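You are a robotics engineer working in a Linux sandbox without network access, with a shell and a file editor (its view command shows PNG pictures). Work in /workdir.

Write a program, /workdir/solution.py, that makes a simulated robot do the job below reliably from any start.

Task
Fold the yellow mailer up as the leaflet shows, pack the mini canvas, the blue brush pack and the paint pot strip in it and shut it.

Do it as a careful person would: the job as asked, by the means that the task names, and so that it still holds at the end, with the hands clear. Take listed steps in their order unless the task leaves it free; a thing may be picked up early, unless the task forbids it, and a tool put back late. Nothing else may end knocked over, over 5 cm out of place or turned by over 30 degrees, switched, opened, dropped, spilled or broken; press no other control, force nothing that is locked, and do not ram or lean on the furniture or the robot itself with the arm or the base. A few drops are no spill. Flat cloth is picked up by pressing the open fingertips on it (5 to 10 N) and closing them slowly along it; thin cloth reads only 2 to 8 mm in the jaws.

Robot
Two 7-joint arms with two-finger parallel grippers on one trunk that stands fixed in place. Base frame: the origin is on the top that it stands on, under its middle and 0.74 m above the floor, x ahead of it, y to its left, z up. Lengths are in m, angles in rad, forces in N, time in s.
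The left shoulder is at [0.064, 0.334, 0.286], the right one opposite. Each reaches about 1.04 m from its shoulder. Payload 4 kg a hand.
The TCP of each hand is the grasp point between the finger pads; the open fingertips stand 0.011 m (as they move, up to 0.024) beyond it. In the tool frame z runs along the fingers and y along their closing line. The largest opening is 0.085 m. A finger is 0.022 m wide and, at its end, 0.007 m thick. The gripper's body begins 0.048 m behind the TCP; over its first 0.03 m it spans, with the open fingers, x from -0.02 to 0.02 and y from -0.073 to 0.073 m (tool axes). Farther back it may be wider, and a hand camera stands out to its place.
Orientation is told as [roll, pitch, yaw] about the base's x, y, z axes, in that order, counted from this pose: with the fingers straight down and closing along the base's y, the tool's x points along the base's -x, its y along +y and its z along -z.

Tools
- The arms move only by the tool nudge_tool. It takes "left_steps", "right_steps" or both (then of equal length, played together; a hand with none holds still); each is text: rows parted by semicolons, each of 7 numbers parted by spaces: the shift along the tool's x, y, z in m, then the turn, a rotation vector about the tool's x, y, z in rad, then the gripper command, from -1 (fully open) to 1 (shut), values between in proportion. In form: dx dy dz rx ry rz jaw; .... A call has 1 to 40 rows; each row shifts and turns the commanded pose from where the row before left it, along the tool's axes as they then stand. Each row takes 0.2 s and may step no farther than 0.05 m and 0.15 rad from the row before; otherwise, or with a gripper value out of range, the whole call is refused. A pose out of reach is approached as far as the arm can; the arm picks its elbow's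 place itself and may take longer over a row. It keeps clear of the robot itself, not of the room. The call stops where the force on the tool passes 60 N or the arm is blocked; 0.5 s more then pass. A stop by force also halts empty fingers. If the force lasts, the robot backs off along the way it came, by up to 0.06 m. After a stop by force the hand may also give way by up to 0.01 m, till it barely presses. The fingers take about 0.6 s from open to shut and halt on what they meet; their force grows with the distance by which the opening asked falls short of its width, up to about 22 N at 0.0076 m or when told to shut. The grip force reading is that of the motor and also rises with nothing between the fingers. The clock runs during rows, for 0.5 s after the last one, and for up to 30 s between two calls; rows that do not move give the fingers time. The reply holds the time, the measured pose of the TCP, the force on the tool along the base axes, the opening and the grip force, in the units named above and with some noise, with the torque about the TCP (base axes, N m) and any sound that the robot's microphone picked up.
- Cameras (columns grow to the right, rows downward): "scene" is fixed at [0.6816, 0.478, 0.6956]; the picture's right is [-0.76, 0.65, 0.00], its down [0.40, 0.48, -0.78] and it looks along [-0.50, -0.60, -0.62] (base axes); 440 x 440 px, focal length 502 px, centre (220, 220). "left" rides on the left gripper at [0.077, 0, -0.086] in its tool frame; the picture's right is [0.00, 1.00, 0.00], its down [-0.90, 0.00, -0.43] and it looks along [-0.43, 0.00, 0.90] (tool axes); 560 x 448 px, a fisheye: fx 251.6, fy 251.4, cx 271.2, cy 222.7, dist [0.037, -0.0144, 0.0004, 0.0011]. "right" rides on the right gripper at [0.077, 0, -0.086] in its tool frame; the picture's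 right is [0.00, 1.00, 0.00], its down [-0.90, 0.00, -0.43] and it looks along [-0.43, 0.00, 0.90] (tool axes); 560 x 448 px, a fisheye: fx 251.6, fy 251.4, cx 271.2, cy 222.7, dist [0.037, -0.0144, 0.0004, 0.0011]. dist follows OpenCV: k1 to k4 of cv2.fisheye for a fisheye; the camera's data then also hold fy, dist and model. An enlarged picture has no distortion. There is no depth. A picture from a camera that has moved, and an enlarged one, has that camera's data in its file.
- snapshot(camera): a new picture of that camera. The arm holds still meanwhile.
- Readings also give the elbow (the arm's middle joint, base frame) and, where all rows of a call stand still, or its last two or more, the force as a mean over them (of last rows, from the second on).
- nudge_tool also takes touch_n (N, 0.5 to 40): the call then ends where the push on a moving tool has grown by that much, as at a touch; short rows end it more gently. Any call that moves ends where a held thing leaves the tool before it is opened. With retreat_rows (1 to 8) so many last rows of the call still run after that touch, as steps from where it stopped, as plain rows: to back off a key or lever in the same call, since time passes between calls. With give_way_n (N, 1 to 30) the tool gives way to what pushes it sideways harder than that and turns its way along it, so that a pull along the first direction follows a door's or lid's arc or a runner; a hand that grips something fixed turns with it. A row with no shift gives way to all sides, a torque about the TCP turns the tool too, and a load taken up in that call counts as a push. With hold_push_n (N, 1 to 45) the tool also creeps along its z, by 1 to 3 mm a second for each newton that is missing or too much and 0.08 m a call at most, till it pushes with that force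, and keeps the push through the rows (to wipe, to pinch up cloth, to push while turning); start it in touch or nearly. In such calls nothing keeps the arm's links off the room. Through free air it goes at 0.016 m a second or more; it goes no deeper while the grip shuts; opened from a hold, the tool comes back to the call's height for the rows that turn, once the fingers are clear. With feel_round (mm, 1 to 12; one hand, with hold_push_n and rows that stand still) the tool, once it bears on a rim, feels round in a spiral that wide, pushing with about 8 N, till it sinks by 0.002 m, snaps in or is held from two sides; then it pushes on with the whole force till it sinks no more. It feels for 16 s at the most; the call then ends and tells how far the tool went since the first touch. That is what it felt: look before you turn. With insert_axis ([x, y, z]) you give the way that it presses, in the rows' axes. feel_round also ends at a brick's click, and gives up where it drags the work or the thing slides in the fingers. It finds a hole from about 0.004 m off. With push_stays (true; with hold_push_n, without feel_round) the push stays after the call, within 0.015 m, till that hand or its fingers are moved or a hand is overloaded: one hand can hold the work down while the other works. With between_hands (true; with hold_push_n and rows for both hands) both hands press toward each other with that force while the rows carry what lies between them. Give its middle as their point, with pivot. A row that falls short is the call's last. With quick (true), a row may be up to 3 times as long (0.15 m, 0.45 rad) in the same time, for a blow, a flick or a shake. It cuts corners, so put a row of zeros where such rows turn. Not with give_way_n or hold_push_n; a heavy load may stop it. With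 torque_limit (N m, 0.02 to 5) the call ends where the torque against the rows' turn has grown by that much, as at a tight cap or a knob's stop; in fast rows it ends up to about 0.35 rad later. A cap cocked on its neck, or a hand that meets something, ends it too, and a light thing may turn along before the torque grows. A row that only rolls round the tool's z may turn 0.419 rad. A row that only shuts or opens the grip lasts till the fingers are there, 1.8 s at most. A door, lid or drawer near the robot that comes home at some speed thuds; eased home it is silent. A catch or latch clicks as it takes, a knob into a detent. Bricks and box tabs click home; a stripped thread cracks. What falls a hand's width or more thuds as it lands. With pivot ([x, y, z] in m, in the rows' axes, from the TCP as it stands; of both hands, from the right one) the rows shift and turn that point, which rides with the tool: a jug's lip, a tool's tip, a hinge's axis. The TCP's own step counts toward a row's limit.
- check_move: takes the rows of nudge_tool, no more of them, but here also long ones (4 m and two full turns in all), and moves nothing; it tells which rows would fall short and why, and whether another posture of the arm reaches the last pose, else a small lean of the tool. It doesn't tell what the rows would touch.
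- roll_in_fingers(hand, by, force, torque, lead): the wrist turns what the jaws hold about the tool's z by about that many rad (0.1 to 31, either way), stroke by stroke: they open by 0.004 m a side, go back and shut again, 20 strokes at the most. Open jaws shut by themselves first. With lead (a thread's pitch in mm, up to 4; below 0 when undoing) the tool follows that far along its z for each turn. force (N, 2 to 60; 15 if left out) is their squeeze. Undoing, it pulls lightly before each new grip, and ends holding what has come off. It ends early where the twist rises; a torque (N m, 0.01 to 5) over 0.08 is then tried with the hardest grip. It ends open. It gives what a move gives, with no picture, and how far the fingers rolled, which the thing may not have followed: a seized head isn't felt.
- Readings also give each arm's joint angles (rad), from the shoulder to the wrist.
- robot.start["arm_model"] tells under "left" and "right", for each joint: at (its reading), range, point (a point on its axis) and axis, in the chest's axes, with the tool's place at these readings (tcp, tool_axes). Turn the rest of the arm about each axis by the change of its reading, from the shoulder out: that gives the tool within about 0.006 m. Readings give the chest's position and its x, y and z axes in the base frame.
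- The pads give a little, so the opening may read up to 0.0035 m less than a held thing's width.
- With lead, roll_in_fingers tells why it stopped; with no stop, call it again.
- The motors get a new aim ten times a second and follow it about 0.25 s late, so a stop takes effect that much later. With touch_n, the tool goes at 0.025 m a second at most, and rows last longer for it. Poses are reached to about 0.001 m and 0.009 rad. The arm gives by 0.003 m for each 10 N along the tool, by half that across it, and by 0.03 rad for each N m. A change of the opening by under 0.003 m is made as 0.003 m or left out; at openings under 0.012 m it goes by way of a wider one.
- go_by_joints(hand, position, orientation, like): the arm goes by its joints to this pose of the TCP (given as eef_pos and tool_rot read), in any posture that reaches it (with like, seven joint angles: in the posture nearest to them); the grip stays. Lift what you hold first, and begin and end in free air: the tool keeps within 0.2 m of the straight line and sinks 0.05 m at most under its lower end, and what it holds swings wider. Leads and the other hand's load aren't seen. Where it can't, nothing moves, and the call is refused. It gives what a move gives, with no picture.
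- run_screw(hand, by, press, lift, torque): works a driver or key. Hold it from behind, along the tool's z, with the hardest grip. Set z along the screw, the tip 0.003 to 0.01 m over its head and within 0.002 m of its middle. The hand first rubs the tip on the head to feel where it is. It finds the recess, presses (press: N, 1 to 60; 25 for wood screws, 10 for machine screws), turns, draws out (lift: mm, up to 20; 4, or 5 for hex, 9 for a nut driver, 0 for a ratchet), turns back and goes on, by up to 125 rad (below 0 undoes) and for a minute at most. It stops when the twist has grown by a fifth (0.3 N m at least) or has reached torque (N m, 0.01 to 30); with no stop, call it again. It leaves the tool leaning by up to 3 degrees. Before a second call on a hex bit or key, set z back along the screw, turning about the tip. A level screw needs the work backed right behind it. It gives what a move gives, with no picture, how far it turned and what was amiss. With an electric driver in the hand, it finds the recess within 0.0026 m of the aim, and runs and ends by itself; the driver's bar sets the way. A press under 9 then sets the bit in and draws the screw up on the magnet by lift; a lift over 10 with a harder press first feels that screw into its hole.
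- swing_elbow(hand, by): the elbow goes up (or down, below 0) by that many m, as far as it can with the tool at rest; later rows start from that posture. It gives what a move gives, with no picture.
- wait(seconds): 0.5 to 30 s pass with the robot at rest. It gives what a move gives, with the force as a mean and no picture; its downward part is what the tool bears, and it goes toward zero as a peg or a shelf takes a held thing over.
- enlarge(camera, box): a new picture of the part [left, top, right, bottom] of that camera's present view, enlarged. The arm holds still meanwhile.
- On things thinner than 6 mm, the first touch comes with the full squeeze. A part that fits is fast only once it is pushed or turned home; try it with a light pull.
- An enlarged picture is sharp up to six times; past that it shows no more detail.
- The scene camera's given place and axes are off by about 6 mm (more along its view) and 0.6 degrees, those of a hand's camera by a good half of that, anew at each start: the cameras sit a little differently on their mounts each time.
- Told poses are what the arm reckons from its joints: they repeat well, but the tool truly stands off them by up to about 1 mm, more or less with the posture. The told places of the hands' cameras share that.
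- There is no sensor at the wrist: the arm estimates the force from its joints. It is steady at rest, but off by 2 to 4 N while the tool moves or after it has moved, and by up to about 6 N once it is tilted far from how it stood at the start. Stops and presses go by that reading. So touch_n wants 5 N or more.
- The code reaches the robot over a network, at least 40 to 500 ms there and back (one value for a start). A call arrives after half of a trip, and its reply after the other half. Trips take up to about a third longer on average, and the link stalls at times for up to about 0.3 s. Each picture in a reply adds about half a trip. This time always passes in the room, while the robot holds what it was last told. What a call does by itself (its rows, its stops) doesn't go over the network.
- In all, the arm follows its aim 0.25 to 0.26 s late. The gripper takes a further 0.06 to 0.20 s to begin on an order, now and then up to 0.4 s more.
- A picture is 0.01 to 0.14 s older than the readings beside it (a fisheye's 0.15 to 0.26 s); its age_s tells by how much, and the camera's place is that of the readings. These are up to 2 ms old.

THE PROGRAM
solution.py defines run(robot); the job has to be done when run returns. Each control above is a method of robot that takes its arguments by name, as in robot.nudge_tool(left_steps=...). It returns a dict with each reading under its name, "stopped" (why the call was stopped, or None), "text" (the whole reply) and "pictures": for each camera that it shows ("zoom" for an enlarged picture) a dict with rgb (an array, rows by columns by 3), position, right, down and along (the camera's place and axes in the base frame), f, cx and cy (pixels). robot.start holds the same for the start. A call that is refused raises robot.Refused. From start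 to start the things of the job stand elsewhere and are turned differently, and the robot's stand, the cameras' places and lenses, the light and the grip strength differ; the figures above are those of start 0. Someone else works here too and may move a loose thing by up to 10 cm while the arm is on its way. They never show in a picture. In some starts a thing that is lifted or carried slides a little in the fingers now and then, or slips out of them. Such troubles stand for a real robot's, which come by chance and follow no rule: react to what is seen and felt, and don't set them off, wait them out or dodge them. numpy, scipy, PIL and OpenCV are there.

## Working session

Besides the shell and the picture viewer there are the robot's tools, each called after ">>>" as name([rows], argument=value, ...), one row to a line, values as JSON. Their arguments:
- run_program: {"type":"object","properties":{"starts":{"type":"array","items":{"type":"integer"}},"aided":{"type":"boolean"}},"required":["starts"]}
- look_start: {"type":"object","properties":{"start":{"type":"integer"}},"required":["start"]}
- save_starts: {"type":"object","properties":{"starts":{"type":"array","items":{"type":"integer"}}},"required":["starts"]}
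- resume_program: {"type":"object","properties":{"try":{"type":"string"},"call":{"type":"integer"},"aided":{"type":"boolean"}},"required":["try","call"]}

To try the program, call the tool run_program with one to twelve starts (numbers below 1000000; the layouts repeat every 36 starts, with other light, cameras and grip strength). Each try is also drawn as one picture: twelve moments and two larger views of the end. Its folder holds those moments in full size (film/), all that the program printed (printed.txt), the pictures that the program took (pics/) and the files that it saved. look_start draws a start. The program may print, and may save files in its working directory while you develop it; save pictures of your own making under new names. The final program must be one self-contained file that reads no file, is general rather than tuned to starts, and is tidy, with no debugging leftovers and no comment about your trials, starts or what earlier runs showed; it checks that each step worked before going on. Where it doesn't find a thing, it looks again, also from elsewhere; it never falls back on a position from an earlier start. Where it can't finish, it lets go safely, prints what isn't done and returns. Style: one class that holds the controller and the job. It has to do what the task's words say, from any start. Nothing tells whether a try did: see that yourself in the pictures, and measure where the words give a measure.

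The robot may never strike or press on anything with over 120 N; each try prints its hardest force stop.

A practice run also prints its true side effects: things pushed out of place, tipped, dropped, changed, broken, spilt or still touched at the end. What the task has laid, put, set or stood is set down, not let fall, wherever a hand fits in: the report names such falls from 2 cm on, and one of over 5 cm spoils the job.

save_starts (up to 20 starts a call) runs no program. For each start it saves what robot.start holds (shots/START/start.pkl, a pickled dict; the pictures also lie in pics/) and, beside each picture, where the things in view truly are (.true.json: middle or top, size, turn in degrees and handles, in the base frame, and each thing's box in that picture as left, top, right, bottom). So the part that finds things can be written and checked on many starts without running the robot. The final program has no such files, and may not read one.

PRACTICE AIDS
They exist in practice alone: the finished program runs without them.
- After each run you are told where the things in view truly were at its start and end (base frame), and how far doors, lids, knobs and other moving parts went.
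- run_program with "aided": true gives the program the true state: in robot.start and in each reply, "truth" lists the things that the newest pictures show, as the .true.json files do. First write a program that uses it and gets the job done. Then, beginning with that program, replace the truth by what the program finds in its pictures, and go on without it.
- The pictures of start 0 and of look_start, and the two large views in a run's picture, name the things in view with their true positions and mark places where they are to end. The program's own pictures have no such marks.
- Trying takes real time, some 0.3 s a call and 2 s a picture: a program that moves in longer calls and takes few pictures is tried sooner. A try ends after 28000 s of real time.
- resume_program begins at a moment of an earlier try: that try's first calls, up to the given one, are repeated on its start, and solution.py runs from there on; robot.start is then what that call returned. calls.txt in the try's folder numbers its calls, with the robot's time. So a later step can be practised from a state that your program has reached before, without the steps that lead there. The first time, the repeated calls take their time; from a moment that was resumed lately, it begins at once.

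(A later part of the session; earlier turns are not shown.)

```bash
cd /workdir; sed -n 420,820p dev/job.py
```

```text
    def withdraw(self, hand):
        """Takes the hand up and aside, to where its camera still sees the mailer."""
        self.hover(hand, 0.38, self.place[1] + SIDE[hand] * 0.3)

    def both(self, leave):
        """Parks or withdraws both hands, first the one that is farther over on the other's side."""
        for hand in sorted(SIDE, key=lambda hand: SIDE[hand] * self.aim[hand][0][1]):
            leave(hand)

    def press(self, hand, force):
        """Presses straight down and keeps pressing till the hand is moved again."""
        self.call('nudge_tool', **{hand + '_steps': self.rows([self.aim[hand]] * 9)},
                  hold_push_n=force, push_stays=True, insert_axis=list(-self.aim[hand][1][2]))
        p, axes, width = self.aim[hand]
        self.aim[hand] = np.r_[p[:2], self.pose(hand)[0][2] - force * GIVE], axes, width

    def at(self, tips, along, camera, width=0.0):
        """The pose with the middle of the fingertips at this point; all in the mailer's frame."""
        axes = turn(EZ * self.place[2]) @ tool_axes(along, np.asarray(camera, float))
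        return placed(self.place, tips) - tip_reach(width) * axes[:, 2], axes, width

    def approach(self, hand, pose, over=0.20):
        """Goes above a pose on the mailer, looks again and comes down to it."""
        before = self.place
        self.travel(hand, raised(pose, over), over)
        self.raise_elbow(hand)
        self.locate()
        self.travel(hand, moved(pose, before, self.place), over)

    # ---- seeing the mailer ----

    def snapshot(self, camera):
        if camera != 'scene':
            return classify(dict(self.call('snapshot', camera=camera)['pictures'][camera], camera=camera))
        whole = self.robot.start['pictures']['scene']
        pixels = project(whole, spots(self.place, self.angles, [1.8]), self.mounts[camera])
        corners = np.clip([pixels.min(0) - 10, pixels.max(0) + 10], 0, whole['rgb'].shape[1::-1])
        reply = self.call('enlarge', camera=camera, box=[int(value) for value in corners.flat])
        return classify(dict(reply['pictures']['zoom'], camera=camera))

    def shown(self, pictures, layer, points):
        return np.array([sample(picture[layer], project(picture, points, self.mounts[picture['camera']]))
                         for picture in pictures])

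    def search(self, pictures, half, yaws):
        """Puts the model where it covers the most card and the least table."""
        for step in (0.03, 0.01):
            own, centres = spots(np.zeros(3), self.angles, [0.8]), grid(self.place, half, step).reshape(-1, 2)
            scores = []
            for yaw in self.place[2] + yaws:
                points = placed([0, 0, yaw], own) + lifted(centres, 0)[:, None]
                scores.append((self.shown(pictures, 'card', points) - self.shown(pictures, 'table', points)).sum((0, 2)))
            k, centre = np.unravel_index(np.argmax(scores), np.shape(scores))
            self.place = np.r_[centres[centre], wrap(self.place[2] + yaws[k])]
            half, yaws = 0.035, np.arange(-9, 10, 3) * DEG

    def fit(self, pictures, cameras=()):
        """Moves the model, and these cameras, till its silhouette lies on the edges in the pictures."""
        scale = np.r_[0.03, 0.03, 0.15, list(self.slack.values()), np.tile([0.004] * 3 + [0.007] * 3, len(cameras))]

        def model(change):
            shift, folds, mounts = np.split(change * scale, [3, 3 + len(self.slack)])
            return (self.place + shift,
                    {**self.angles, **{name: self.angles[name] + by for name, by in zip(self.slack, folds)}},
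                    {**self.mounts, **{name: self.mounts[name] + by for name, by in zip(cameras, mounts.reshape(-1, 6))}})

        def polygons(change):
            place, angles, mounts = model(change)
            return [outlines(picture, place, angles, mounts[picture['camera']]) for picture in pictures]

        def residuals(change):
            miss = np.concatenate([np.sum((np.vstack(shape)[found] - edge) * normals, 1)
                                   for shape, (found, normals, edge) in zip(polygons(change), edges)])
            return np.r_[miss / np.sqrt(1 + (4 * miss / reach) ** 2) / 2, change]

        change = np.zeros(len(scale))
        for reach in (16, 8, 4):
            edges = [card_edges(picture, shape, reach) for picture, shape in zip(pictures, polygons(change))]
            change = least_squares(residuals, change, max_nfev=6, x_scale='jac').x
        self.place, self.angles, self.mounts = model(change)
        return sum(len(found) for found, _, _ in edges)

    def mismatch(self, pictures, angles):
        """How many pixels show card outside the model's silhouette or table inside it."""
        total = 0
        for picture in pictures:
            inside = filled(picture['tone'].shape, outlines(picture, self.place, angles, self.mounts[picture['camera']]))
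            total += np.where(inside, picture['table'], picture['card']).sum()
        return total

    def locate(self, loose=True):
        pictures = [self.snapshot(camera) for camera in self.mounts]
        points = spots(self.place, self.angles, [0.8])[None]
        if loose and self.shown(pictures, 'table', points).sum() > 0.15 * self.shown(pictures, 'card', points).sum():
            self.search(pictures, 0.13, np.arange(-48, 49, 12) * DEG)
        if self.fit(pictures) < 25:
            raise RuntimeError('the mailer is not in sight')
        return pictures

    def expect(self, angles, slack=5):
        self.angles = {**self.angles, **angles}
        self.slack.update(dict.fromkeys(angles, slack))

    def measure(self, name, expected):
        """The angle at which this panel is seen; the expected one where the pictures allow it."""
        self.expect({name: expected})
        pictures = self.locate(loose=False)
        trials = np.r_[self.angles[name], np.arange(0, 121, 10)]
        costs = np.array([self.mismatch(pictures, {**self.angles, name: angle}) for angle in trials])
        if costs[0] > costs.min() + np.clip(0.08 * np.ptp(costs), 100, 300):
            self.expect({name: trials[costs.argmin()]})
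            self.fit(pictures)
        return self.angles[name]

    # ---- seeing the table and the items ----

    def find(self, name, picture, centre, half, base=0.0):
        """How surely and where an item is seen within `half` of the centre, lying at this height; 1 is sure enough."""
        cells = grid(centre, np.add(half, 0.085), CELL)
        view = self.shown([picture], 'colour', lifted(cells, base + ITEMS[name][2]))[0]
        likeness, place = match(name, view, cells, np.arange(0, 360, 10) * DEG, base)
        if likeness < 0.4:
            return 0, place
        cells = grid(place, ITEMS[name][0] / 2 + 0.022, 0.0015)
        view = self.shown([picture], 'colour', lifted(cells, base + ITEMS[name][2]))[0]
        likeness, place = match(name, view, cells, place[2] + np.arange(-9, 10, 1.5) * DEG, base)
        return likeness / (0.58 if name == 'blue brush pack' and not base else 0.7), place

    def views(self, stations):
        pictures = []
        for side, hand in HAND.items():
            for x, y, yaw in stations:
                self.hover(hand, x, side * y, yaw=side * yaw)
                pictures.append(self.snapshot(hand))
            self.park(hand)
        return pictures

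    def find_item(self, name, pictures):
        """Looks for an item on the table or the flat card: round its last place if it has one, else everywhere."""
        def region(picture):
            return (self.items[name], 0.12) if name in self.items else ((0.25, picture['position'][1]), 0.35)

        sure, place = max((self.find(name, picture, *region(picture), base)
                           for picture in pictures for base in (0, 2 * HALF)), key=first)
        if sure > 1:
            self.items[name] = place

    def pixels(self, points):
        return ((points[:, :2] - self.cells[0, 0]) / CELL)[:, ::-1]

    def footprint(self, polygons, margin=0.0):
        mask = filled(self.free.shape, [self.pixels(polygon) for polygon in polygons])
        return cv2.distanceTransform(1 - mask, cv2.DIST_L2, 5) * CELL <= margin

    @staticmethod
    def corners(name, place):
        return placed(place, lifted(RECTANGLE * ITEMS[name][:2] / 2, 0))

    def map_table(self, pictures):
        """Notes where the table is bare, where tall things stand on it and where it ends."""
        points = lifted(self.cells, 0)
        table, card, pale = (self.shown(pictures, layer, points).max(0) > 0.5 for layer in ('table', 'card', 'pale'))
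        covered = self.footprint(rims(self.place, self.angles) + [self.corners(*item) for item in self.items.items()], 0.025)
        self.free = cv2.morphologyEx(np.uint8(table | covered), cv2.MORPH_CLOSE, np.ones((3, 3))) > 0
        middle, floor = abs(self.cells[0, :, 1]) < 0.4, ~(table | card | pale | covered)
        ahead = (self.cells[:, 0, 0] > 0.3) & (table[:, middle].sum(1) <= floor[:, middle].sum(1) + 3)
        self.edge = self.cells[np.argmax(ahead) if ahead.any() else -1, 0, 0] - CELL / 2
        self.free &= self.cells[..., 0] < self.edge
        self.tall = cv2.morphologyEx(np.uint8((card | pale) & ~self.free & ~table & ~covered), cv2.MORPH_OPEN, np.ones((9, 9))) > 0

    def survey(self):
        for hand in SIDE:
            self.rise(hand, HIGH)
        self.both(self.park)
        pictures = self.views([(0.35, 0.52, 0), (0.36, 0.17, 0), (0.30, -0.04, -90), (0.27, -0.04, -160)])
        self.search(pictures[1::2], (0.2, 0.45), np.arange(0, 360, 12) * DEG)
        if self.fit(pictures + [self.snapshot('scene')], list(self.mounts)) < 300:
            raise RuntimeError('the flat mailer was not found')
        self.account(pictures[:2] + pictures[4:6])
        self.map_table(pictures)

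    # ---- folding ----

    def hold_floor(self, hand, x, y, camera, width=OPEN, force=20):
        self.approach(hand, self.at([x, y, 0.008], -EZ, camera, width))
        self.press(hand, force)

    def pinch(self, hand, pose):
        """Shuts the jaws at this pose; tells whether there is card between them."""
        self.move(hand, [pose] * 4)
        return self.pose(hand)[2] > 0.0015

    def crease(self, hand, name, action, least, expected=90):
        """Works a crease till it is seen to have taken."""
        for _ in range(3):
            try:
                action()
                guess = expected
            except RuntimeError as trouble:
                print('Trying the fold again: %s.' % trouble)
                guess = self.angles[name]
                self.grip(hand, max(self.aim[hand][2], 0.02))
            self.rise(hand, 0.20)
            if self.measure(name, guess) >= least:
                return
        raise RuntimeError('the fold %s does not stay' % (name,))

    def flap_pose(self, hinge, out, length, angle, lean, sway=0, overlap=None, preload=None):
        """The shut fingers against a flap that has risen by this angle from the table."""
        if overlap is None:
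            overlap = np.interp(angle, [25, 70], [0.003, 0.012])
        if preload is None:
            preload = np.interp(angle, [10, 60], [0.004, 0])
        flap, along, face = tilted(out, EZ, angle), tilted(-EZ, -out, lean), tilted(-out, EZ, lean)
        edge = hinge + flap * length + HALF * tilted(-EZ, out, angle)
        tips = edge + overlap * (along if angle + lean < 90 else -flap) + (preload - FINGER) * face
        return self.at(tips + EZ * 0.007 * abs(np.sin(sway * DEG)), tilted(along, EY, sway), -face)

    def lift_edge(self, hand, hinge, out, length, start, sway=0):
        """Feels for the edge of a flap, pushes a fingertip against it and raises it by friction."""
        self.approach(hand, self.flap_pose(hinge, out, length, start, 0, sway, -0.008, -0.008))
        self.move(hand, [self.flap_pose(hinge, out, length, start, 0, sway, preload=-0.008),
                         self.flap_pose(hinge, out, length, start, 0, sway)], step=0.004)
        nominal = self.flap_pose(hinge, out, length, start, 0, sway, preload=0)
        hinge = hinge + out * np.clip((self.pose(hand)[0] - nominal[0]) @ turn(EZ * self.place[2]) @ out, -0.004, 0.002)
        self.move(hand, [self.flap_pose(hinge, out, length, a, 0, sway) for a in (start, 10, 20, 30, 40) if a >= start], step=0.007)

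    def overbend(self, hand, arc, seconds):
        self.move(hand, arc)
        self.call('wait', seconds=seconds)
        self.move(hand, arc[-2::-1][:7])

    def fold_front_wall(self):
        hinge, length, start = np.array([-0.022, -0.064, HALF]), 0.0745, self.angles['front']
        self.lift_edge('right', hinge, -EY, length, start)
        self.overbend('right', [self.flap_pose(hinge, -EY, length, a, np.interp(a, [50, 90, 140], [0, 12, 35]))
                                for a in (*range(50, 141, 10), 153) if a > start], 8)
        self.expect({('front ear', side): -12 for side in HAND})

    def fold_front_ear(self, side):
        """Takes the ear between the jaws from above and turns it about its crease."""
        hand, start = HAND[side], self.angles['front ear', side]

        def on_ear(angle, width):
            lean = 90 - self.angles['front']
            up, ear = tilted(EZ, -EY, lean), tilted(side * EX, tilted(EY, EZ, lean), angle)
            return self.at([side * 0.0998, -0.064, HALF] + 0.046 * up + 0.044 * ear, -up, -ear, width)

        self.approach(hand, on_ear(start, 0.05))
        if not self.pinch(hand, on_ear(start, 0)):
            raise RuntimeError('the ear is not in the jaws')
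        self.move(hand, [on_ear(start, 0.0045)] * 3)
        self.overbend(hand, [on_ear(a, 0.0045) for a in (*range(10, 151, 10), 158) if a > start], 5)
        self.move(hand, [on_ear(90, 0.025)] * 2)

    def fold_back_ear(self, side, hand, sway):
        hinge, length, start = np.array([side * 0.0998, 0.095, HALF]), 0.0591, self.angles['back ear', side]
        self.lift_edge(hand, hinge, side * EX, length, start, sway)
        self.overbend(hand, [self.flap_pose(hinge, side * EX, length, a, np.interp(a, [50, 110], [0, 30]), sway)
                             for a in range(50, 161, 10) if a > start], 1)
        self.move(hand, [self.flap_pose(hinge, side * EX, length, 75, 10, sway)])

    def bend_side(self, side):
        """Lifts the side's free edge, gets under it and carries the whole side round the outer wall's crease."""
        hand, out = HAND[side], side * EX

        def under(angle, radius=0.118):
            lean = np.interp(angle, [22, 25, 70], [25, 30, 45])
            corner = 0.1034 * out + radius * tilted(out, EZ, angle)
            return self.at(corner + FINGER * tilted(out, -EZ, lean), tilted(-EZ, -out, lean), out)

        self.lift_edge(hand, np.array([side * 0.182, 0, HALF]), out, 0.076, 0)
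        arc = [under(angle) for angle in np.linspace(25, 101, 12)]
        self.move(hand, [under(22, 0.126)] + arc, step=0.014)
        self.call('wait', seconds=2)
        self.move(hand, arc[-2::-1] + [under(25, 0.135)])
        self.expect({('top', side): 3, ('inner', side): 12}, 8)

    def raise_back_wall(self):
        """Pulls the wall up by the corner of its ear, which turns in the pinch, and keeps hold of it."""
        def on_ear(angle, width=0.0):
            along = tilted(-EZ, EY, angle / 6)
            corner = [0.0998, 0.064, HALF] + turn(EX * angle * DEG) @ [0, 0.052, 0.052]
            return self.at(corner + 0.006 * along, along, -EY, width)

        self.approach('left', on_ear(0, 0.04))
        self.move('left', [on_ear(0)] * 4)
        self.expect({'lid': 0, 'tuck': 0, ('wing', 1): 0, ('wing', -1): 0}, 2)
        for start, end, expected in ((0, 72, 57), (72, 93, 89), (85, 95, 89)):
            self.move('left', [on_ear(a) for a in np.linspace(start, end, (end - start) // 2)[1:]])
            if self.measure('back', expected) > 82:
                return
        raise RuntimeError('the back wall did not come up')

    def roll_side(self, side):
        """One fingertip takes the inner wall over the ears and down, while the other comes to back the outer wall."""
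        hand, out = HAND[side], side * EX

        def jaws(x, z, lean, width):
            tips = x * out + z * EZ + width / 2 * tilted(out, -EZ, lean)
            return self.at(tips / 1000, tilted(-EZ, -out, lean), -EY, width / 1000)

        self.approach(hand, jaws(240, 88, 45, 83), 0.24)
        self.move(hand, [jaws(*knot) for knot in ROLL], step=0.012)
        for width in (0, 0.016):
            self.grip(hand, width)

    def lock_side(self, side):
        """Rolls a side up, then squeezes it while the palm presses its tabs into their slots; the hand stays there."""
        hand, before = HAND[side], self.clicks
        for _ in range(2):
            self.roll_side(side)
            self.move(hand, [self.at([side * 0.1, 0, 0.01], -EZ, -EY, 0.016)], step=0.008)
            for force in (18, 25, 30, 30):
                self.press(hand, force)
                if self.clicks >= before + 2:
                    self.expect({('outer', side): 90, ('top', side): 92, ('inner', side): 88,
                                 ('front ear', side): 90, ('back ear', side): 90}, 0.5)
                    return self.press(hand, 28)
                p, axes, _ = self.aim[hand]
                self.move(hand, [(p, axes, 0)] * 4 + [(p, axes, 0.016)] * 5, hold_push_n=force)
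            self.grip(hand, 0.07)
        raise RuntimeError('the tabs of a side wall did not click home')

    def slide(self, hand, tips, camera, goal, via=()):
        """Slides the mailer to the goal by a pinch on a panel that stands upright."""
        for _ in range(4):
            if np.linalg.norm((self.place - goal) * [1, 1, 0.15]) < 0.012:
                return
            self.approach(hand, self.at(tips, -EZ, camera, 0.04))
            if self.pinch(hand, self.at(tips, -EZ, camera)):
                start, pose = self.place, self.aim[hand]
                places = np.vstack([*via, np.linspace(via[-1] if len(via) else start, goal, 6)[1:]])
                self.move(hand, [moved(pose, start, place) for place in places], step=0.02)
                self.place, via = np.array(goal), ()
            self.move(hand, [(*self.aim[hand][:2], 0.04)] * 2)
            self.rise(hand, 0.20)
            self.locate()
        raise RuntimeError('the mailer could not be slid to its place')

    def fold_tray(self):
        walls, back, last = self.sites
        self.withdraw('right')
        self.hold_floor('left', 0.0, 0.042, turn(EZ * np.clip(np.pi / 2 - self.place[2], -0.25, 0.25)) @ EY)
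        self.crease('right', 'front', self.fold_front_wall, 78, 86)
        self.withdraw('right')
        self.withdraw('left')
        self.slide('right', [0, -0.0645, 0.035], -EX, walls)
        for side in (-1, 1):
            hand = HAND[side]
            self.withdraw(hand)
            self.hold_floor(HAND[-side], -side * 0.035, 0.038, -EY)
            self.crease(hand, ('front ear', side), lambda: self.fold_front_ear(side), 75)
            if self.angles['back ear', side] < 75:
                self.crease(hand, ('back ear', side), lambda: self.fold_back_ear(side, hand, 18), 75)
            self.crease(hand, ('outer', side), lambda: self.bend_side(side), 25, 45)
        self.withdraw('left')
        if back[1] > walls[1] + 0.01:
            self.slide('right', [0, -0.0645, 0.035], -EX, back)
        self.hold_floor('right', -0.025, -0.008, -EY, 0.055, 28)
        self.raise_back_wall()
        self.rise('right', 0.24)
        self.shift('left', turn(EZ * self.place[2]) @ [0, 0.015, -0.002], step=0.004)
        self.place = np.r_[placed(self.place, [0, 0.01, 0])[:2], self.place[2]]
        self.lock_side(-1)
        self.grip('left', 0.03)
        self.rise('left', 0.24)
        if last[1] < back[1] - 0.01:
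            self.slide('right', [-0.1, -0.005, 0.045], -EY, last)
            self.approach('right', self.at([-0.1, 0, 0.01], -EZ, -EY, 0.016))
            self.press('right', 28)
        self.lock_side(1)
        self.expect({'front': 89.2, 'back': 89.2}, 0.5)
        self.both(self.withdraw)

    # ---- shutting ----

    @staticmethod
    def on_tuck(lid, tuck, x, depth):
        """A point of the tuck flap and the flap's direction, at these angles of the two creases."""
        flap = tilted(EZ, -EY, lid + tuck)
        return LID_CREASE + x * EX + 0.1247 * tilted(EZ, -EY, lid) + depth * flap, flap

    def tuck_pinch(self, side, lid, tuck, width=0.0):
        tips, flap = self.on_tuck(lid, tuck, side * 0.025, 0.035)
        return self.at(tips, -flap, side * EX, width)

    def hold_tuck(self, side):
        self.approach(HAND[side], self.tuck_pinch(side, -1, 0, 0.06), HIGH)
        if not self.pinch(HAND[side], self.tuck_pinch(side, -1, 0)):
            raise RuntimeError('the lid is not in the jaws')

    def fold_wing(self, side):
        """One finger sweeps the wing round, then the jaws squeeze it against the lid."""
        hand, out = HAND[side], side * EX

        def jaws(x, y, width):
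            along = tilted(-out, -EZ, np.interp(x, [0.055, 0.095, 0.135], [25, 35, 50]))
            return self.at(x * out + (0.0665 + y + width / 2) * EY + 0.145 * EZ, along, EZ, width)
```

```bash
cd /workdir; sed -n 820,1210p dev/job.py
```

```text
        self.approach(hand, jaws(0.135, 0.022, 0.02), 0.215)
        angles = np.arange(0, 136, 15)
        behind = np.interp(angles, [0, 90, 135], [0.008, 0.003, -0.008]) - 0.043 * np.sin(angles * DEG)
        widths = np.interp(angles, [0, 60], [0.02, 0.07])
        self.move(hand, [jaws(*values) for values in zip(0.094 + 0.043 * np.cos(angles * DEG), behind, widths)], step=0.012)
        self.move(hand, [jaws(0.055, 0.0015 - w + gap, w)
                         for w, gap in ((0.06, 0.023), (0.045, 0.014), (0.028, 0.005), (0.018, 0), (0.011, 0))])
        self.call('wait', seconds=3)
        self.move(hand, [jaws(0.055, -0.025, 0.04), jaws(0.055, -0.05, 0.07), jaws(0.055, -0.074, OPEN), jaws(0.135, -0.074, OPEN)],
                  step=0.02)

    def hold_rim(self):
        """Sets both fingertips on the outer edge of a side wall, clear of the lid's way."""
        self.approach('left', self.at([0.1085, -0.01, 0.083], tilted(-EZ, -EX, 30), EX, 0.06))
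        self.press('left', 16)

    def crease_tuck(self):
        path = [self.tuck_pinch(-1, *angles) for angles in np.linspace((-1, 0), (-58, 112), 11)]
        self.move('right', path[1:])
        self.call('wait', seconds=2)
        self.move('right', path[9:4:-1])
        self.grip('right', 0.04)
        self.shift('right', -0.06 * self.aim['right'][1][:, 2])
        self.expect({'lid': -29, 'tuck': 57}, 8)

    def on_corner(self, lid, tuck, gap=0.0):
        """The jaws astride the lid's front edge: one fingertip on the tuck flap, the other on the lid."""
        width, lean = 0.055, 15
        depth = min(0.045, (width * np.cos((lid - lean) * DEG) - 0.002) / np.sin(tuck * DEG))
        point, flap = self.on_tuck(lid, tuck, -0.01, depth)
        tips = point + (HALF + gap) * np.cross(flap, EX) + width / 2 * tilted(EY, EZ, lean)
        return self.at(tips, tilted(-EZ, EY, lean), -EX, width)

    def on_lid(self, lid, reach, lean):
        """The open jaws with the rear fingertip on the lid, this far from its crease."""
        point = LID_CREASE - 0.01 * EX + reach * tilted(EZ, -EY, lid) + HALF * tilted(EY, EZ, lid)
        return self.at(point - OPEN / 2 * tilted(EY, EZ, lean), tilted(-EZ, EY, lean), -EX, OPEN)

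    def tuck_in(self):
        self.approach('right', self.on_corner(-29, 57, gap=0.02), 0.30)
        knots = np.array([(-29, 57), (0, 65), (28, 78), (38, 95), (44, 109), (54, 112), (64, 111)])
        self.move('right', [self.on_corner(*angles) for a, b in zip(knots, knots[1:])
                            for angles in np.linspace(a, b, 6)[1:]], step=0.008)
        self.move('right', [self.on_lid(*values) for values in np.linspace((67, 0.07, 10), (70, 0.08, 0), 5)])
        self.move('right', [self.on_lid(lid, 0.09, 0) for lid in range(73, 90, 4)], step=0.008)
        self.press('right', 6)
        self.call('wait', seconds=10)
        self.expect({'tuck': 90}, 2)

    def shut(self):
        for side in (-1, 1):
            self.withdraw(HAND[side])
            self.hold_tuck(-side)
            self.crease(HAND[side], ('wing', side), lambda: self.fold_wing(side), 85, 97)
            if side < 0:
                self.grip('left', 0.06)
        self.hold_rim()
        self.crease_tuck()
        self.crease('right', 'lid', self.tuck_in, 86)
        self.both(self.withdraw)
        self.call('wait', seconds=3)
        if self.measure('lid', 90) < 86:
            raise RuntimeError('the lid has come open again')

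    # ---- handling the items ----

    def obstacles(self, name):
        """Points of all that a hand must keep off, but for this item."""
        columns = np.vstack([self.cells[::2, ::2][self.tall[::2, ::2]], grid((max(self.edge, 0.6) + 0.04, 0), (0, 0.9), 0.02)[0],
                             *(pillar + 0.046 * tilted(EX, EY, a)[:2] for pillar in PILLARS for a in range(0, 360, 20))])
        card = spots(self.place, self.angles, [0.3, 0.65, 1])
        others = [placed(place, lifted(grid((0, 0), np.array(ITEMS[other][:2]) / 2, 0.0065), 0.01).reshape(-1, 3))
                  for other, place in self.items.items() if other != name]
        return cKDTree(np.vstack([*(lifted(columns, z) for z in np.arange(0, 0.28, 0.03)), card[card[:, 2] > 0.01], *others]))

    @staticmethod
    def intrusion(pose, obstacles, load=0.0):
        """How far the hand, and a load of this length, would reach into the obstacles."""
        p, axes, width = pose
        tips = [(x, y * (width / 2 + 0.004), 0.008, 0.008) for x in (-0.006, 0.006) for y in (-1, 1)]
        balls = np.vstack([HULL, *tips, *[(x * load / 2, 0, 0.008, 0.02) for x in (-1, 1) if load]])
        gaps, _ = obstacles.query(p + (balls[:, :3] * [1, 1, -1] + EZ * tip_reach(width)) @ axes.T)
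        return np.maximum(0, balls[:, 3] + 0.008 - gaps).sum()

    def awkwardness(self, hand, pose, obstacles):
        """Grows as the pose comes near the arm's limits or near other things."""
        stretch = np.linalg.norm(pose[0] - WRIST * pose[1][:, 2] - SHOULDER[hand])
        other = HAND[-SIDE[hand]]
        crowding = 0.2 - min(np.linalg.norm((pose[0] - point)[:2]) for point in (SHOULDER[other], self.aim[other][0]))
        _, bearing, _, yaw, *_ = self.polar(hand, pose)
        return (100 * max(0, 0.275 - stretch, stretch - 0.63, crowding) + 200 * self.intrusion(pose, obstacles)
                + 0.1 * abs(yaw) + 5 * max(0, abs(yaw) - 2.4) + max(0, abs(bearing) - 1.4))

    def carry_way(self, name, hand, pose, obstacles):
        """A low way round the obstacles to above the pose, over the table if it can; else a way over them."""
        ends = raised(self.aim[hand], LOW), raised(pose, LOW)
        allowed = max(self.intrusion(end, obstacles, ITEMS[name][0]) for end in ends) + 0.001
        ways = [[ends[0]] + self.swing(hand, *ends, bulge) for bulge in (0, -0.06, 0.06, -0.12, 0.12, 0.2)]
        for way in sorted(ways, key=lambda way: max(self.edge - 0.04, *(step[0][0] for step in way))):
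            if all(self.intrusion(step, obstacles, ITEMS[name][0]) < allowed for step in way):
                return way
        top = [raised(end, HIGH + 0.03) for end in ends]
        return [top[0], *self.swing(hand, *top), ends[1]]

    def choose(self, plans):
        """The first of these (hand, way, ...) that its arm can follow."""
        for hand, way, *rest in itertools.islice(plans, 30):
            if self.reaches(hand, way):
                return (hand, way, *rest)
        raise RuntimeError('no hand reaches there')

    def level(self, place):
        """The height at which an item lies there: in the box on those packed before it, else on the table."""
        x, y, _ = np.r_[place[:2] - self.place[:2], 0] @ turn(EZ * self.place[2])
        return self.stack if abs(x) < 0.1 and abs(y) < 0.065 else 0.0

    @staticmethod
    def grasp(name, place, way, lean, skew, base=0.0):
        """A grip across the item, the camera toward one of its ends; on the strip it takes two pots."""
        width = ITEMS[name][1]
        axes = turn(EZ * (place[2] + way + skew * DEG)) @ tool_axes(tilted(-EZ, EX, lean), EX)
        tips = placed(place, [0.0145 * (name == 'paint pot strip'), 0, base + 0.003 + FINGER * abs(np.sin(lean * DEG))])
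        return tips - tip_reach(width) * axes[:, 2], axes, min(width + (0.016 if base else 0.03) + abs(skew) * 0.0005, OPEN)

    def plan_grasp(self, name):
        obstacles, candidates, base = self.obstacles(name), [], self.level(self.items[name])
        leans, skews = ((0,), (0,)) if base else ((0, -15, 15, 25, 35, 45), (0, -20, 20))
        for hand, way, lean, skew in itertools.product(SIDE, (0, np.pi), leans, skews):
            pose = self.grasp(name, self.items[name], way, lean, skew, base)
            cost = self.awkwardness(hand, pose, obstacles) + (lean != 0) + abs(lean) / 30 + abs(skew) / 15
            candidates.append((cost, hand, pose, (way, lean, skew)))
        return self.choose((hand, self.descent(hand, pose, HIGH), style)
                           for _, hand, pose, style in sorted(candidates, key=first))

    def look_in_box(self, name, hand):
        sure, place = self.find(name, self.snapshot(hand), self.place, 0.05, self.stack)
        if sure > 0.97 and self.level(place):
            self.items[name] = place

    def search_item(self, name):
        """Looks for an item that is not where it was: in the box, then over the table from several places."""
        self.items.pop(name, None)
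        if self.stack:
            self.both(self.park)
            self.hover('right', *placed(self.place, [0, -0.04, 0])[:2])
            self.locate()
            self.look_in_box(name, 'right')
        for stations in ([(0.2, 0.62, 0), (0.36, 0.17, 0)], [(0.35, 0.68, 60), (0.45, 0.35, -40), (0.25, 0.1, -60)]):
            if name not in self.items:
                self.both(self.park)
                self.find_item(name, self.views(stations))
        if name not in self.items:
            raise RuntimeError('the %s was not found' % name)

    def account(self, pictures):
        """Notes where the items are seen and looks for those whose place is not known."""
        for name in ITEMS:
            self.find_item(name, pictures)
            if name not in self.items:
                self.search_item(name)

    def pick(self, name):
        """Takes an item up; returns the hand, its hold on the item at the origin, and whether it leans."""
        for _ in range(6):
            if name not in self.items:
                self.search_item(name)
            self.both(self.park)
            hand, way, style = self.plan_grasp(name)
            before = self.items.pop(name)
            base = self.level(before)
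            self.travel(hand, raised(way[-1], 0.15 if base else 0.12), HIGH)
            picture = self.snapshot(hand)
            sure, place, base = max(((*self.find(name, picture, before, 0.12, height), height)
                                     for height in ([base] if base else [0, 2 * HALF])), key=first)
            if sure < 0.93:
                continue
            self.items[name] = place
            if np.linalg.norm([*(place - before)[:2], 0.1 * wrap(place[2] - before[2])]) > 0.025:
                continue
            pose = self.grasp(name, place, *style, base)
            self.move(hand, [raised(pose, 0.12), raised(pose, pose[0][2] + 0.022)])
            if not self.move(hand, [pose], step=0.005, touch_n=10):
                self.grip(hand, 0)
                self.shift(hand, EZ * 0.02, step=0.01)
                if self.holds(hand, name):
                    del self.items[name]
                    hold = moved((pose[0] - EZ * base, pose[1], 0), place + [0, 0, style[2] * DEG], np.zeros(3))
                    return hand, hold, style[1] != 0
                self.grip(hand, pose[2])
        raise RuntimeError('the %s could not be picked up' % name)

    def holds(self, hand, name):
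        return abs(self.pose(hand)[2] - ITEMS[name][1]) < 0.006

    def set_down(self, hand, name, pose, gap):
        self.move(hand, [raised(pose, pose[0][2] + 0.03), raised(pose, pose[0][2] + 0.012)], step=0.03)
        self.shift(hand, -EZ * 0.018, step=0.004, touch_n=6)
        held = self.holds(hand, name)
        self.grip(hand, ITEMS[name][1] + gap)
        self.rise(hand, 0.15)
        return held

    def plan_spot(self, name, hand, hold):
        """A bare spot outside the working zone from which the item can be taken by an upright hand."""
        obstacles, candidates = self.obstacles(name), []
        others = self.footprint([self.corners(*item) for item in self.items.items()], 0.03)
        room = cv2.distanceTransform(np.uint8(self.free & ~self.zone & ~others), cv2.DIST_L2, 5) * CELL
        spine = [[x * (ITEMS[name][0] - ITEMS[name][1]) / 2, 0, 0] for x in (-1, 0, 1)]
        for centre in self.cells[::4, ::4][room[::4, ::4] > ITEMS[name][1] / 2 + 0.015]:
            for yaw in np.arange(0, 360, 45) * DEG:
                place = np.r_[centre, yaw]
                spare = sample(room, self.pixels(placed(place, spine))[None]).min() - ITEMS[name][1] / 2
                if spare > 0.015 and centre[0] > 0.12:
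                    distance = np.linalg.norm(centre - self.aim[hand][0][:2])
                    candidates.append((2 * distance + 3 * (distance < 0.06) + 30 * max(0, 0.04 - spare), place))
        rated, plans = [], []
        for cost, place in sorted(candidates, key=first)[:1500]:
            later = min(self.awkwardness(taker, self.grasp(name, place, way, 0, 0), obstacles)
                        for taker in SIDE for way in (0, np.pi))
            rated.append((cost + later + self.awkwardness(hand, moved(hold, np.zeros(3), place), obstacles), place))
        for cost, place in sorted(rated, key=first)[:60]:
            pose = moved(hold, np.zeros(3), place)
            way = self.carry_way(name, hand, pose, obstacles)
            plans.append((cost + 6 * way[0][0][2], hand, way + [pose, raised(pose, HIGH)], place))
        return self.choose(plan[1:] for plan in sorted(plans, key=first))

    def put_aside(self, name, hand, hold):
        _, way, place = self.plan_spot(name, hand, hold)
        self.move(hand, way[:-2])
        if self.holds(hand, name) and self.set_down(hand, name, way[-2], 0.025):
            self.items[name] = place

    def put_in(self, name, hand, hold):
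        """Carries the item round the lid, sets it down in the middle of the box and looks where it lies."""
        def in_box():
            yaw = self.place[2] + np.arctan2(camera[1], camera[0]) - np.arctan2(hold[1][1, 0], hold[1][0, 0])
            return moved((hold[0] + EZ * self.stack, *hold[1:]), np.zeros(3), np.r_[placed(self.place, [0, -0.002, 0])[:2], yaw])

        self.locate()
        frame, inside = turn(EZ * self.place[2]), self.level(self.aim[hand][0])
        end = np.sign(self.aim[hand][1][:, 0] @ frame[:, 0]) if inside else -SIDE[hand]
        camera = -EY if name == 'mini canvas' else end * EX
        if not inside:
            x, y, _ = (self.aim[hand][0] - in_box()[0]) @ frame
            via = [np.copysign(0.27, x), -0.01, 0] if y > -0.1 else [np.clip(x, -0.2, 0.2), -0.17, 0]
            via = (np.r_[placed(self.place, via)[:2], LOW], *in_box()[1:])
            self.move(hand, self.carry_way(name, hand, via, self.obstacles(name)))
            self.locate()
            self.move(hand, [raised(via, 0.115), raised(in_box(), 0.115)])
        if self.holds(hand, name):
            self.set_down(hand, name, in_box(), 0.008)
            self.look_in_box(name, hand)

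    def packed(self, name):
        """Whether the item was seen to lie square in the middle of the box, where the lid's flaps pass it."""
        if name not in self.items:
            return False
        x, y, yaw = (self.items[name] - self.place) @ turn(EZ * self.place[2])
        skew = wrap(2 * yaw + np.pi * (name == 'mini canvas')) / 2
        return abs(x) < 0.007 and abs(y + 0.002) < 0.008 and abs(skew) < 10 * DEG

    def pack(self):
        self.slide('right', [-0.1, -0.005, 0.045], -EY, [min(0.30, self.edge - 0.07), -0.24, np.pi / 2])
        self.zone = self.footprint(rims(self.place, self.angles), 0.12)
        self.stack = 2 * HALF
        for name, size in ITEMS.items():
            for _ in range(8):
                hand, hold, leaning = self.pick(name)
                (self.put_aside if leaning else self.put_in)(name, hand, hold)
                if self.packed(name):
                    break
            else:
                raise RuntimeError('the %s could not be packed' % name)
            del self.items[name]
            self.stack += size[2]

    # ---- bringing the flat mailer to the working place ----

    def drag(self, goal):
        """Presses on the flat card and drags it, stroke by stroke; it follows by a good half of each."""
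        for _ in range(10):
            way = goal[:2] - self.place[:2]
            if np.linalg.norm(way) < 0.012:
                return
            stroke = np.r_[way * min(1.7, 0.12 / np.linalg.norm(way)), 0]
            points = placed(self.place, [[0, y, 0.008] for y in np.arange(-0.08, 0.2, 0.02)]) - 0.2 * stroke
            tips = points[np.argmin(abs(points[:, 0] + stroke[0] / 2 - 0.25))]
            hand = 'left' if tips[1] + stroke[1] / 2 < 0 else 'right'
            self.park(HAND[-SIDE[hand]])
            self.approach(hand, (tips + EZ * tip_reach(0), tool_axes(-EZ, EX), 0.0))
            self.press(hand, 10)
            self.shift(hand, stroke, step=0.015, hold_push_n=10)
            self.place = self.place + 0.55 * stroke
            self.rise(hand, 0.20)
            self.locate()
        raise RuntimeError('the flat mailer could not be dragged to its place')

    def plan_sites(self):
        """Where the walls and ears are folded, the back wall is raised and the last side is rolled.

        They are one place unless a tall thing on the left leaves the leaning hand too little room. Then the first
        stays in that arm's reach and the second keeps the rising lid off the right shoulder.
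        """
        x, y = self.cells[self.tall].T
        aside = min(-0.14, y[(abs(x - 0.4) < 0.1) & (x < self.edge - 0.03) & (y > 0)].min(initial=1) - 0.435)
        ahead = min(0.38, self.edge - 0.02)
        self.sites = np.array([[ahead, max(aside, -0.275), np.pi / 2], [ahead, max(aside, -0.195), np.pi / 2],
                               [ahead - 0.03, max(aside, -0.36), np.pi / 2]])

    def plan_route(self):
        """The places that the flat mailer goes through, the last being where it is folded, its lid toward the robot."""
        site = self.sites[0]
        if abs(wrap(self.place[2] - site[2])) < 40 * DEG:
            return [self.place, np.r_[site[:2], self.place[2]], site]
        route = [self.place]
        for yaw in np.linspace(wrap(self.place[2]), site[2], 13):
            ahead = min(0.33 + 0.17 * max(0, -np.cos(yaw)) * (yaw < 0), self.edge - 0.09)
            route.append(np.r_[placed([ahead, site[1] + 0.08, yaw], [0, -0.097, 0])[:2], yaw])
        return route + [site]

    def clear(self, whole):
        """Moves the items off the flat mailer's route, or off its first leg; returns the route."""
        def swept(route):
            return [rim for a, b in zip(route, route[1:]) for place in np.linspace(a, b, 8) for rim in rims(place, self.angles)]

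        for _ in range(10):
            self.both(self.withdraw)
            self.account(self.locate()[:2])
            route = self.plan_route()
            hands = [placed(site, lifted(RECTANGLE * [0.31, 0.04], 0)) for site in self.sites[:2]]
            self.zone = self.footprint(swept(route + list(self.sites)) + hands, 0.02)
            needed = self.zone if whole else self.footprint(swept(route[:2]), 0.02)
            names = [name for name in ITEMS if (self.footprint([self.corners(name, self.items[name])]) & needed).any()]
            if not names:
                return route
            self.put_aside(names[0], *self.pick(names[0])[:2])
        raise RuntimeError('the working place could not be cleared')

    def turn_round(self, route):
        """Folds a back ear up and turns the flat mailer by it."""
        lid = 1 if np.sin(self.place[2]) < 0 else -1
        side = 1 if lid > 0 or np.cos(self.place[2]) > 0 else -1
        hand, other = HAND[-lid * side], HAND[lid * side]
        self.withdraw(hand)
        self.hold_floor(other, -side * 0.035, 0.038, lid * EY)
        self.crease(hand, ('back ear', side), lambda: self.fold_back_ear(side, hand, -18 * lid), 75)
        self.park(other)
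        self.slide(hand, [side * 0.0998, 0.10, 0.03], lid * EY, route[-1], route[2:-1])

    # ---- the job ----

    def fold(self):
        self.survey()
        self.plan_sites()
        for whole in (False, True):
            route = self.clear(whole)
            self.drag(route[1])
        if len(route) > 3:
            self.turn_round(route)
        self.fold_tray()

    def let_go(self):
        """Sets down what a hand still carries, opens both hands and takes them up."""
        for hand in SIDE:
            with contextlib.suppress(RuntimeError, self.robot.Refused):
                self.resync(hand)
                if self.aim[hand][2] == 0 and self.pose(hand)[2] > 0.02:
                    self.shift(hand, -EZ * self.aim[hand][0][2], step=0.01, touch_n=6)
                self.grip(hand, min(self.pose(hand)[2] + 0.02, OPEN))
                self.rise(hand, HIGH)

    def work(self):
        steps = {'folding the mailer': self.fold, 'packing the three things': self.pack, 'shutting it': self.shut}
        for k, step in enumerate(steps.values()):
            try:
                step()
            except (RuntimeError, self.robot.Refused) as trouble:
                self.let_go()
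                print('Not done: %s (%s).' % (', '.join(list(steps)[k:]), trouble))
                return


def run(robot):
    Packer(robot).work()
```

```bash
cd /workdir; cat dev/state.py dev/s.sh dev/f.sh; ls runs | tail -30; cmp dev/job.py dev/job_047.py
```

```text
import sys,os; sys.path.insert(0,'/workdir/dev')
from harness import *
run=sys.argv[1]; ns=[int(a) for a in sys.argv[2:]]
os.makedirs('/tmp/rep',exist_ok=True); os.chdir('/tmp/rep')
class D(Dev):
    def call(s,name,**k):
        if s.n in ns:
            pickle.dump(dict({a:getattr(s,a) for a in KEEP},T=s.T,pictures=s.robot.start['pictures']),open('/workdir/dev/states/%s_%d.pkl'%(run,s.n),'wb'))
        return super().call(name,**k)
s=D(None,run,max(ns)); s.cheat='truth' in s.robot.start and not os.environ.get('NOCHEAT'); s.go()
os.system('tail -4 log.txt')
#!/bin/bash
# s.sh run-prefix : summary (only notable lines)
for d in /workdir/runs/$1*; do echo "== $d"; python3 - $d/log.txt ${2:-40} <<'P'
import sys,re
out=[];last=''
for l in open(sys.argv[1]):
    l=l.rstrip()
    m=re.match(r'(\d+) (\d+) ',l)
    if m: last=m.group(1)
    if l.startswith('FIT'):
        v=re.search(r'\[(.*?)\]',l); e=[abs(float(x)) for x in v.group(1).split()]
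        big=[x for x in re.findall(r'(\w+) (-?\d+)/(-?\d+)',l) if abs(int(x[1])-int(x[2]))>9]
        if (max(e[:2])>2.8 or e[2]>1.2 or big) and max(e)<80: out.append(last+' '+l)
    elif l.startswith('MEAS'):
        m=re.search(r' (-?\d+) true (\S+)',l)
        if m.group(2)!='None' and (abs(float(m.group(1))-float(m.group(2)))>6 or float(m.group(1))<25): out.append(last+' '+l)
    elif l.startswith('FIND'):
        m=re.search(r'(\d\.\d\d) \[.*?\] \[(.*?)\]',l)
        if m and float(m.group(1))>0.97 and max(abs(float(x)) for x in m.group(2).split())>9: out.append(last+' '+l)
    elif re.match(r'CHOSE|PRINT|DONE|real|\w*Error|harness\.|robot\.|\w*Refused',l): out.append(last+' '+re.sub(r'3\.14\d+|array|np.float64','',l))
    elif 'STOP' in l and 'set_down' not in l and not ('rise' in l and 'left the tool' in l) or 'out of reach' in l or 'thud' in l: out.append(l)
print('\n'.join(x[:170] for x in out[-int(sys.argv[2]):]))
P
done
f(){ grep -v -e "snapshot$" -e "enlarge$" /workdir/runs/$1/log.txt | awk -v a=$2 -v b=$3 '/^[0-9]/{n=$1} n>=a && n<=b' | cut -c1-${4:-170}; }
041_start12
041_start14
041_start7
042_start12
043_start12
044_start37
044_start40
044_start43
044_start44
044_start49
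044_start60
044_start66
044_start69
045_start37
045_start40
045_start43
045_start44
045_start49
045_start60
045_start66
045_start69
046_start37
047_start37
047_start40
047_start43
047_start44
047_start48
047_start53
047_start60
047_start69
```

```bash
cd /workdir; . dev/f.sh; for r in 37 40 43 44 48 53 60 69; do echo == $r; grep -n -A14 "raise_back_wall" runs/047_start$r/log.txt | grep -v -e "snapshot$" -e "enlarge$" | grep -e raise_back -e MEAS | cut -c1-200; done
```

```text
== 37
276:218 397 approach<raise_back_wall L tip[99 116 177] e[-1 0 0] F[0 -1 0] w40.8
280:FIT approach<raise_back_wall<fold_tray 246 [ 0.6 -1.1  0.1] liw 9/12
281:222 400 approach<raise_back_wall L tip[101 116 47] e[1 0 0] F[1 -1 0] w40.5 box(343, -143, 90, 0)
282:223 401 raise_back_wall<fold_tray L tip[100 116 47] e[1 0 0] F[1 0 0] w2.7
283:224 409 raise_back_wall<fold_tray L tip[104 39 68] e[4 6 7] F[13 8 17] w4.4 row=44 bw=49 low=44 box(354, -144, 84, 0)
287:FIT measure<measure<raise_back_wall 135 [-0.1  0.6  0.5] lbe 86/90
288-MEASURE back 50 true 48.9 [0, 26824, 20301, 15511, 9871, 4233, 1, 2453, 4800, 7740, 11181, 16347, 27728, 33416]
289:228 413 raise_back_wall<fold_tray L tip[100 16 48] e[0 5 4] F[2 6 5] w2.7 bw=85 box(355, -144, 84, 0)
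293:FIT measure<measure<raise_back_wall 102 [0.8 0.3 0.1] lbe 86/90
294-MEASURE back 85 true 85.3 [0, 18527, 17232, 14924, 12115, 9954, 8207, 6006, 3278, 967, 2147, 7044, 10876, 14714]
== 40
395:316 599 approach<raise_back_wall L tip[101 116 177] e[1 0 0] F[1 -1 0] w40.4
399:FIT approach<raise_back_wall<fold_tray 280 [ 0.8 -0.  -0.2] 
400:320 602 approach<raise_back_wall L tip[100 117 47] e[0 1 -1] F[1 -1 1] w40.4
401:321 604 raise_back_wall<fold_tray L tip[100 116 46] e[0 0 -1] F[2 -2 0] w2.7 rbe=91
402:322 612 raise_back_wall<fold_tray L tip[99 34 65] e[-1 2 4] F[5 4 6] w3.6 bw=65 box(388, -144, 89, 0)
406:FIT measure<measure<raise_back_wall 107 [-0.1 -0.  -0. ] bw 57/65
407:FIT measure<measure<raise_back_wall 107 [-0.2  0.1 -0.1] bw 100/65 riw 12/9
408-MEASURE back 100 true 64.7 [2731, 33982, 30530, 25206, 19773, 14277, 7904, 1110, 693, 239, 76, 0, 1847, 4089]
== 43
304:239 474 approach<raise_back_wall L tip[101 117 177] e[1 1 0] F[0 -1 0] w39.4
308:FIT approach<raise_back_wall<fold_tray 165 [-0.1 -1.4  0. ] riw 9/14 liw 11/16
309:243 478 approach<raise_back_wall L tip[99 115 48] e[-1 -1 0] F[-1 0 -1] w39.4
310:244 480 raise_back_wall<fold_tray L tip[99 115 47] e[0 -1 0] F[2 -3 -2] w2.7
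311:245 488 raise_back_wall<fold_tray L tip[102 36 68] e[2 3 7] F[10 5 11] w3.7 row=44 bw=56 low=44 box(391, -149, 87, 0)
315:FIT measure<measure<raise_back_wall 42 [-1.5 11.1  4.3] rbe 87/91 row 48/44 riw 9/14 liw 11/16
316-MEASURE back 56 true 55.7 [0, 31767, 27798, 22875, 17156, 10092, 1177, 2963, 11125, 17099, 18919, 19036, 19365, 20572]
317:249 492 raise_back_wall<fold_tray L tip[103 8 56] e[3 -4 11] F[11 -3 16] w3.7 bw=76
321:FIT measure<measure<raise_back_wall 8 [-14.1   4.8   1.2] bw 89/76 row 49/44 riw 9/14 liw 11/16
322:FAILED elf.raise_back_wall()
324:  File "/workdir/dev/job.py", line 711, in raise_back_wall
328-    s.costs=[]; a=super().measure(name,expected); s.log('MEASURE',name,round(a),'true',s.T.get(NAME[name],{}).get('now'),[int(c-min(s.costs)) for c in s.costs]); return a
== 44
282:216 492 approach<raise_back_wall L tip[100 117 178] e[0 1 0] F[1 0 -1] w39.6
286:FIT approach<raise_back_wall<fold_tray 363 [0.4 0.9 0.4] riw 12/15 liw 15/19
287:220 496 approach<raise_back_wall L tip[100 116 47] e[0 0 0] F[0 -1 1] w39.6
288:221 498 raise_back_wall<fold_tray L tip[99 116 48] e[-1 0 0] F[-1 -1 -1] w2.9
289:222 506 raise_back_wall<fold_tray L tip[101 35 67] e[1 3 6] F[8 6 9] w3.6 bw=60 box(391, -153, 89, 0)
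293:FIT measure<measure<raise_back_wall 184 [0.9 1.8 0.5] rwt 5/1 lwt 6/2
294-MEASURE back 60 true 60.2 [0, 20983, 18127, 14739, 11664, 8952, 5479, 2, 4841, 10477, 15126, 18897, 23086, 25151]
295:226 511 raise_back_wall<fold_tray L tip[98 13 50] e[-2 2 5] F[2 6 7] w2.9 bw=86
299:FIT measure<measure<raise_back_wall 220 [0.3 0.6 0.1] rwt 4/1 lfe 93/90 lwt 6/2 liw 16/19
300-MEASURE back 87 true 86.6 [0, 30152, 30750, 29048, 27089, 24888, 22082, 17783, 11746, 4575, 2110, 7526, 7381, 7371]
== 48
300:241 448 approach<raise_back_wall L tip[100 117 178] e[0 1 0] F[2 2 2] w40.9
304:FIT approach<raise_back_wall<fold_tray 269 [-1.3 -0.4 -0.3] liw 9/13
305:245 451 approach<raise_back_wall L tip[99 115 47] e[0 -1 0] F[1 3 4] w40.9
306:246 453 raise_back_wall<fold_tray L tip[100 115 47] e[0 -1 -1] F[0 3 2] w3.2
307:247 460 raise_back_wall<fold_tray L tip[102 35 64] e[2 3 3] F[9 9 9] w3.6 bw=61 box(347, -142, 88, 0)
311:FIT measure<measure<raise_back_wall 91 [-1.6 -0.7 -0.1] liw 10/13
312-MEASURE back 59 true 60.8 [38, 26803, 21978, 18172, 13695, 8985, 4715, 0, 3683, 8363, 12775, 14973, 20759, 23888]
313:251 464 raise_back_wall<fold_tray L tip[101 14 47] e[1 3 2] F[4 10 6] w3.2 bw=87
317:FIT measure<measure<raise_back_wall 72 [-1.7 -1.4 -0.5] liw 10/13
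318-MEASURE back 86 true 87.1 [0, 21403, 20206, 18333, 15085, 11545, 9125, 5639, 3897, 1194, 2178, 9218, 12004, 14218]
== 53
381:310 691 approach<raise_back_wall L tip[101 116 177] e[1 0 0] F[0 0 1] w40.5
383:312 691 approach<raise_back_wall snapshot box(380, -198, 90, 0)
385:FIT approach<raise_back_wall<fold_tray 303 [-0.3  0.9 -0.6] 
386:314 696 approach<raise_back_wall L tip[101 116 47] e[1 0 -1] F[0 0 1] w40.5
387:315 697 raise_back_wall<fold_tray L tip[100 115 47] e[0 0 -1] F[-2 0 1] w3.2
388:316 705 raise_back_wall<fold_tray L tip[101 34 65] e[1 2 4] F[5 5 6] w3.2 bw=63 box(384, -198, 88, 0)
392:FIT measure<measure<raise_back_wall 278 [1.4 1.6 0.1] bw 58/63 rbe 86/91 riw 16/19 liw 8/11
393:FIT measure<measure<raise_back_wall 192 [ 1.1  1.5 -0. ] bw 77/63 rbe 86/91 riw 15/19 liw 7/11
394-MEASURE back 77 true 63.1 [301, 41775, 37901, 32212, 25099, 17480, 9328, 36, 97, 0, 542, 1939, 4777, 8069]
395:320 711 raise_back_wall<fold_tray L tip[99 13 49] e[-1 2 4] F[1 2 5] w3.2 bw=87
399:FIT measure<measure<raise_back_wall 229 [3.  1.3 0.1] rbe 86/91 riw 16/19
400-MEASURE back 89 true 87.2 [0, 41944, 40066, 35372, 28734, 21087, 13141, 3316, 3207, 2800, 48, 1680, 1728, 1552]
== 60
361:282 495 approach<raise_back_wall L tip[101 117 176] e[1 1 -1] F[0 0 0] w40.5
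365:FIT approach<raise_back_wall<fold_tray 244 [2.8 0.9 0.6] lwt 5/2 liw 14/17
366:286 498 approach<raise_back_wall L tip[100 115 48] e[0 -1 1] F[0 0 1] w40.5
367:287 500 raise_back_wall<fold_tray L tip[99 116 48] e[0 0 0] F[0 1 1] w3.2
368:288 507 raise_back_wall<fold_tray L tip[101 33 65] e[1 1 4] F[2 4 7] w3.2 bw=63 box(386, -150, 89, 0)
372:FIT measure<measure<raise_back_wall 148 [ 0.2  0.1 -0.2] lwt 5/2 liw 14/17
373-MEASURE back 63 true 63.3 [0, 28850, 25583, 21424, 17783, 14040, 9436, 1724, 5003, 11458, 17037, 19300, 24090, 27235]
374:292 511 raise_back_wall<fold_tray L tip[100 13 47] e[0 2 2] F[0 5 2] w3.2 rbe=91 bw=89
378:FIT measure<measure<raise_back_wall 91 [ 0.2  1.7 -0.1] rbe 87/91 lwt 6/2 liw 14/17
379-MEASURE back 90 true 89.2 [0, 27462, 27541, 26471, 25850, 24998, 23363, 19485, 14397, 7482, 89, 7308, 8728, 10364]
== 69
322:259 543 approach<raise_back_wall L tip[100 116 177] e[0 0 -1] F[1 1 -1] w40.3
326:FIT approach<raise_back_wall<fold_tray 353 [-0.7 -1.5  0.1] lfe 85/90 lwt 6/2 liw 12/17
327:263 547 approach<raise_back_wall L tip[99 115 48] e[0 -1 0] F[1 0 0] w40.3
328:264 550 raise_back_wall<fold_tray L tip[100 115 47] e[0 -1 -1] F[0 0 0] w2.7
329:265 558 raise_back_wall<fold_tray L tip[101 37 68] e[1 4 7] F[8 11 9] w3.4 bw=56 box(389, -195, 88, 0)
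333:FIT measure<measure<raise_back_wall 159 [-0.5  0.1 -0.6] lfe 85/90 liw 10/17
334:FIT measure<measure<raise_back_wall 162 [-0.8 -0.5 -0.8] bw 79/56 lfe 85/90 liw 10/17
335-MEASURE back 79 true 56.3 [352, 36264, 31482, 26035, 19926, 12632, 4615, 348, 493, 0, 1539, 2270, 6231, 9672]
336:269 563 raise_back_wall<fold_tray L tip[98 14 50] e[-1 3 5] F[4 8 5] w3.0 bw=87 box(389, -196, 88, 0)
340:FIT measure<measure<raise_back_wall 235 [-0.3 -1.  -0.9] lfe 85/90 liw 10/17
341-MEASURE back 88 true 86.7 [0, 39591, 35932, 30979, 25047, 17370, 9047, 4423, 3819, 2795, 536, 2583, 2483, 1870]
```

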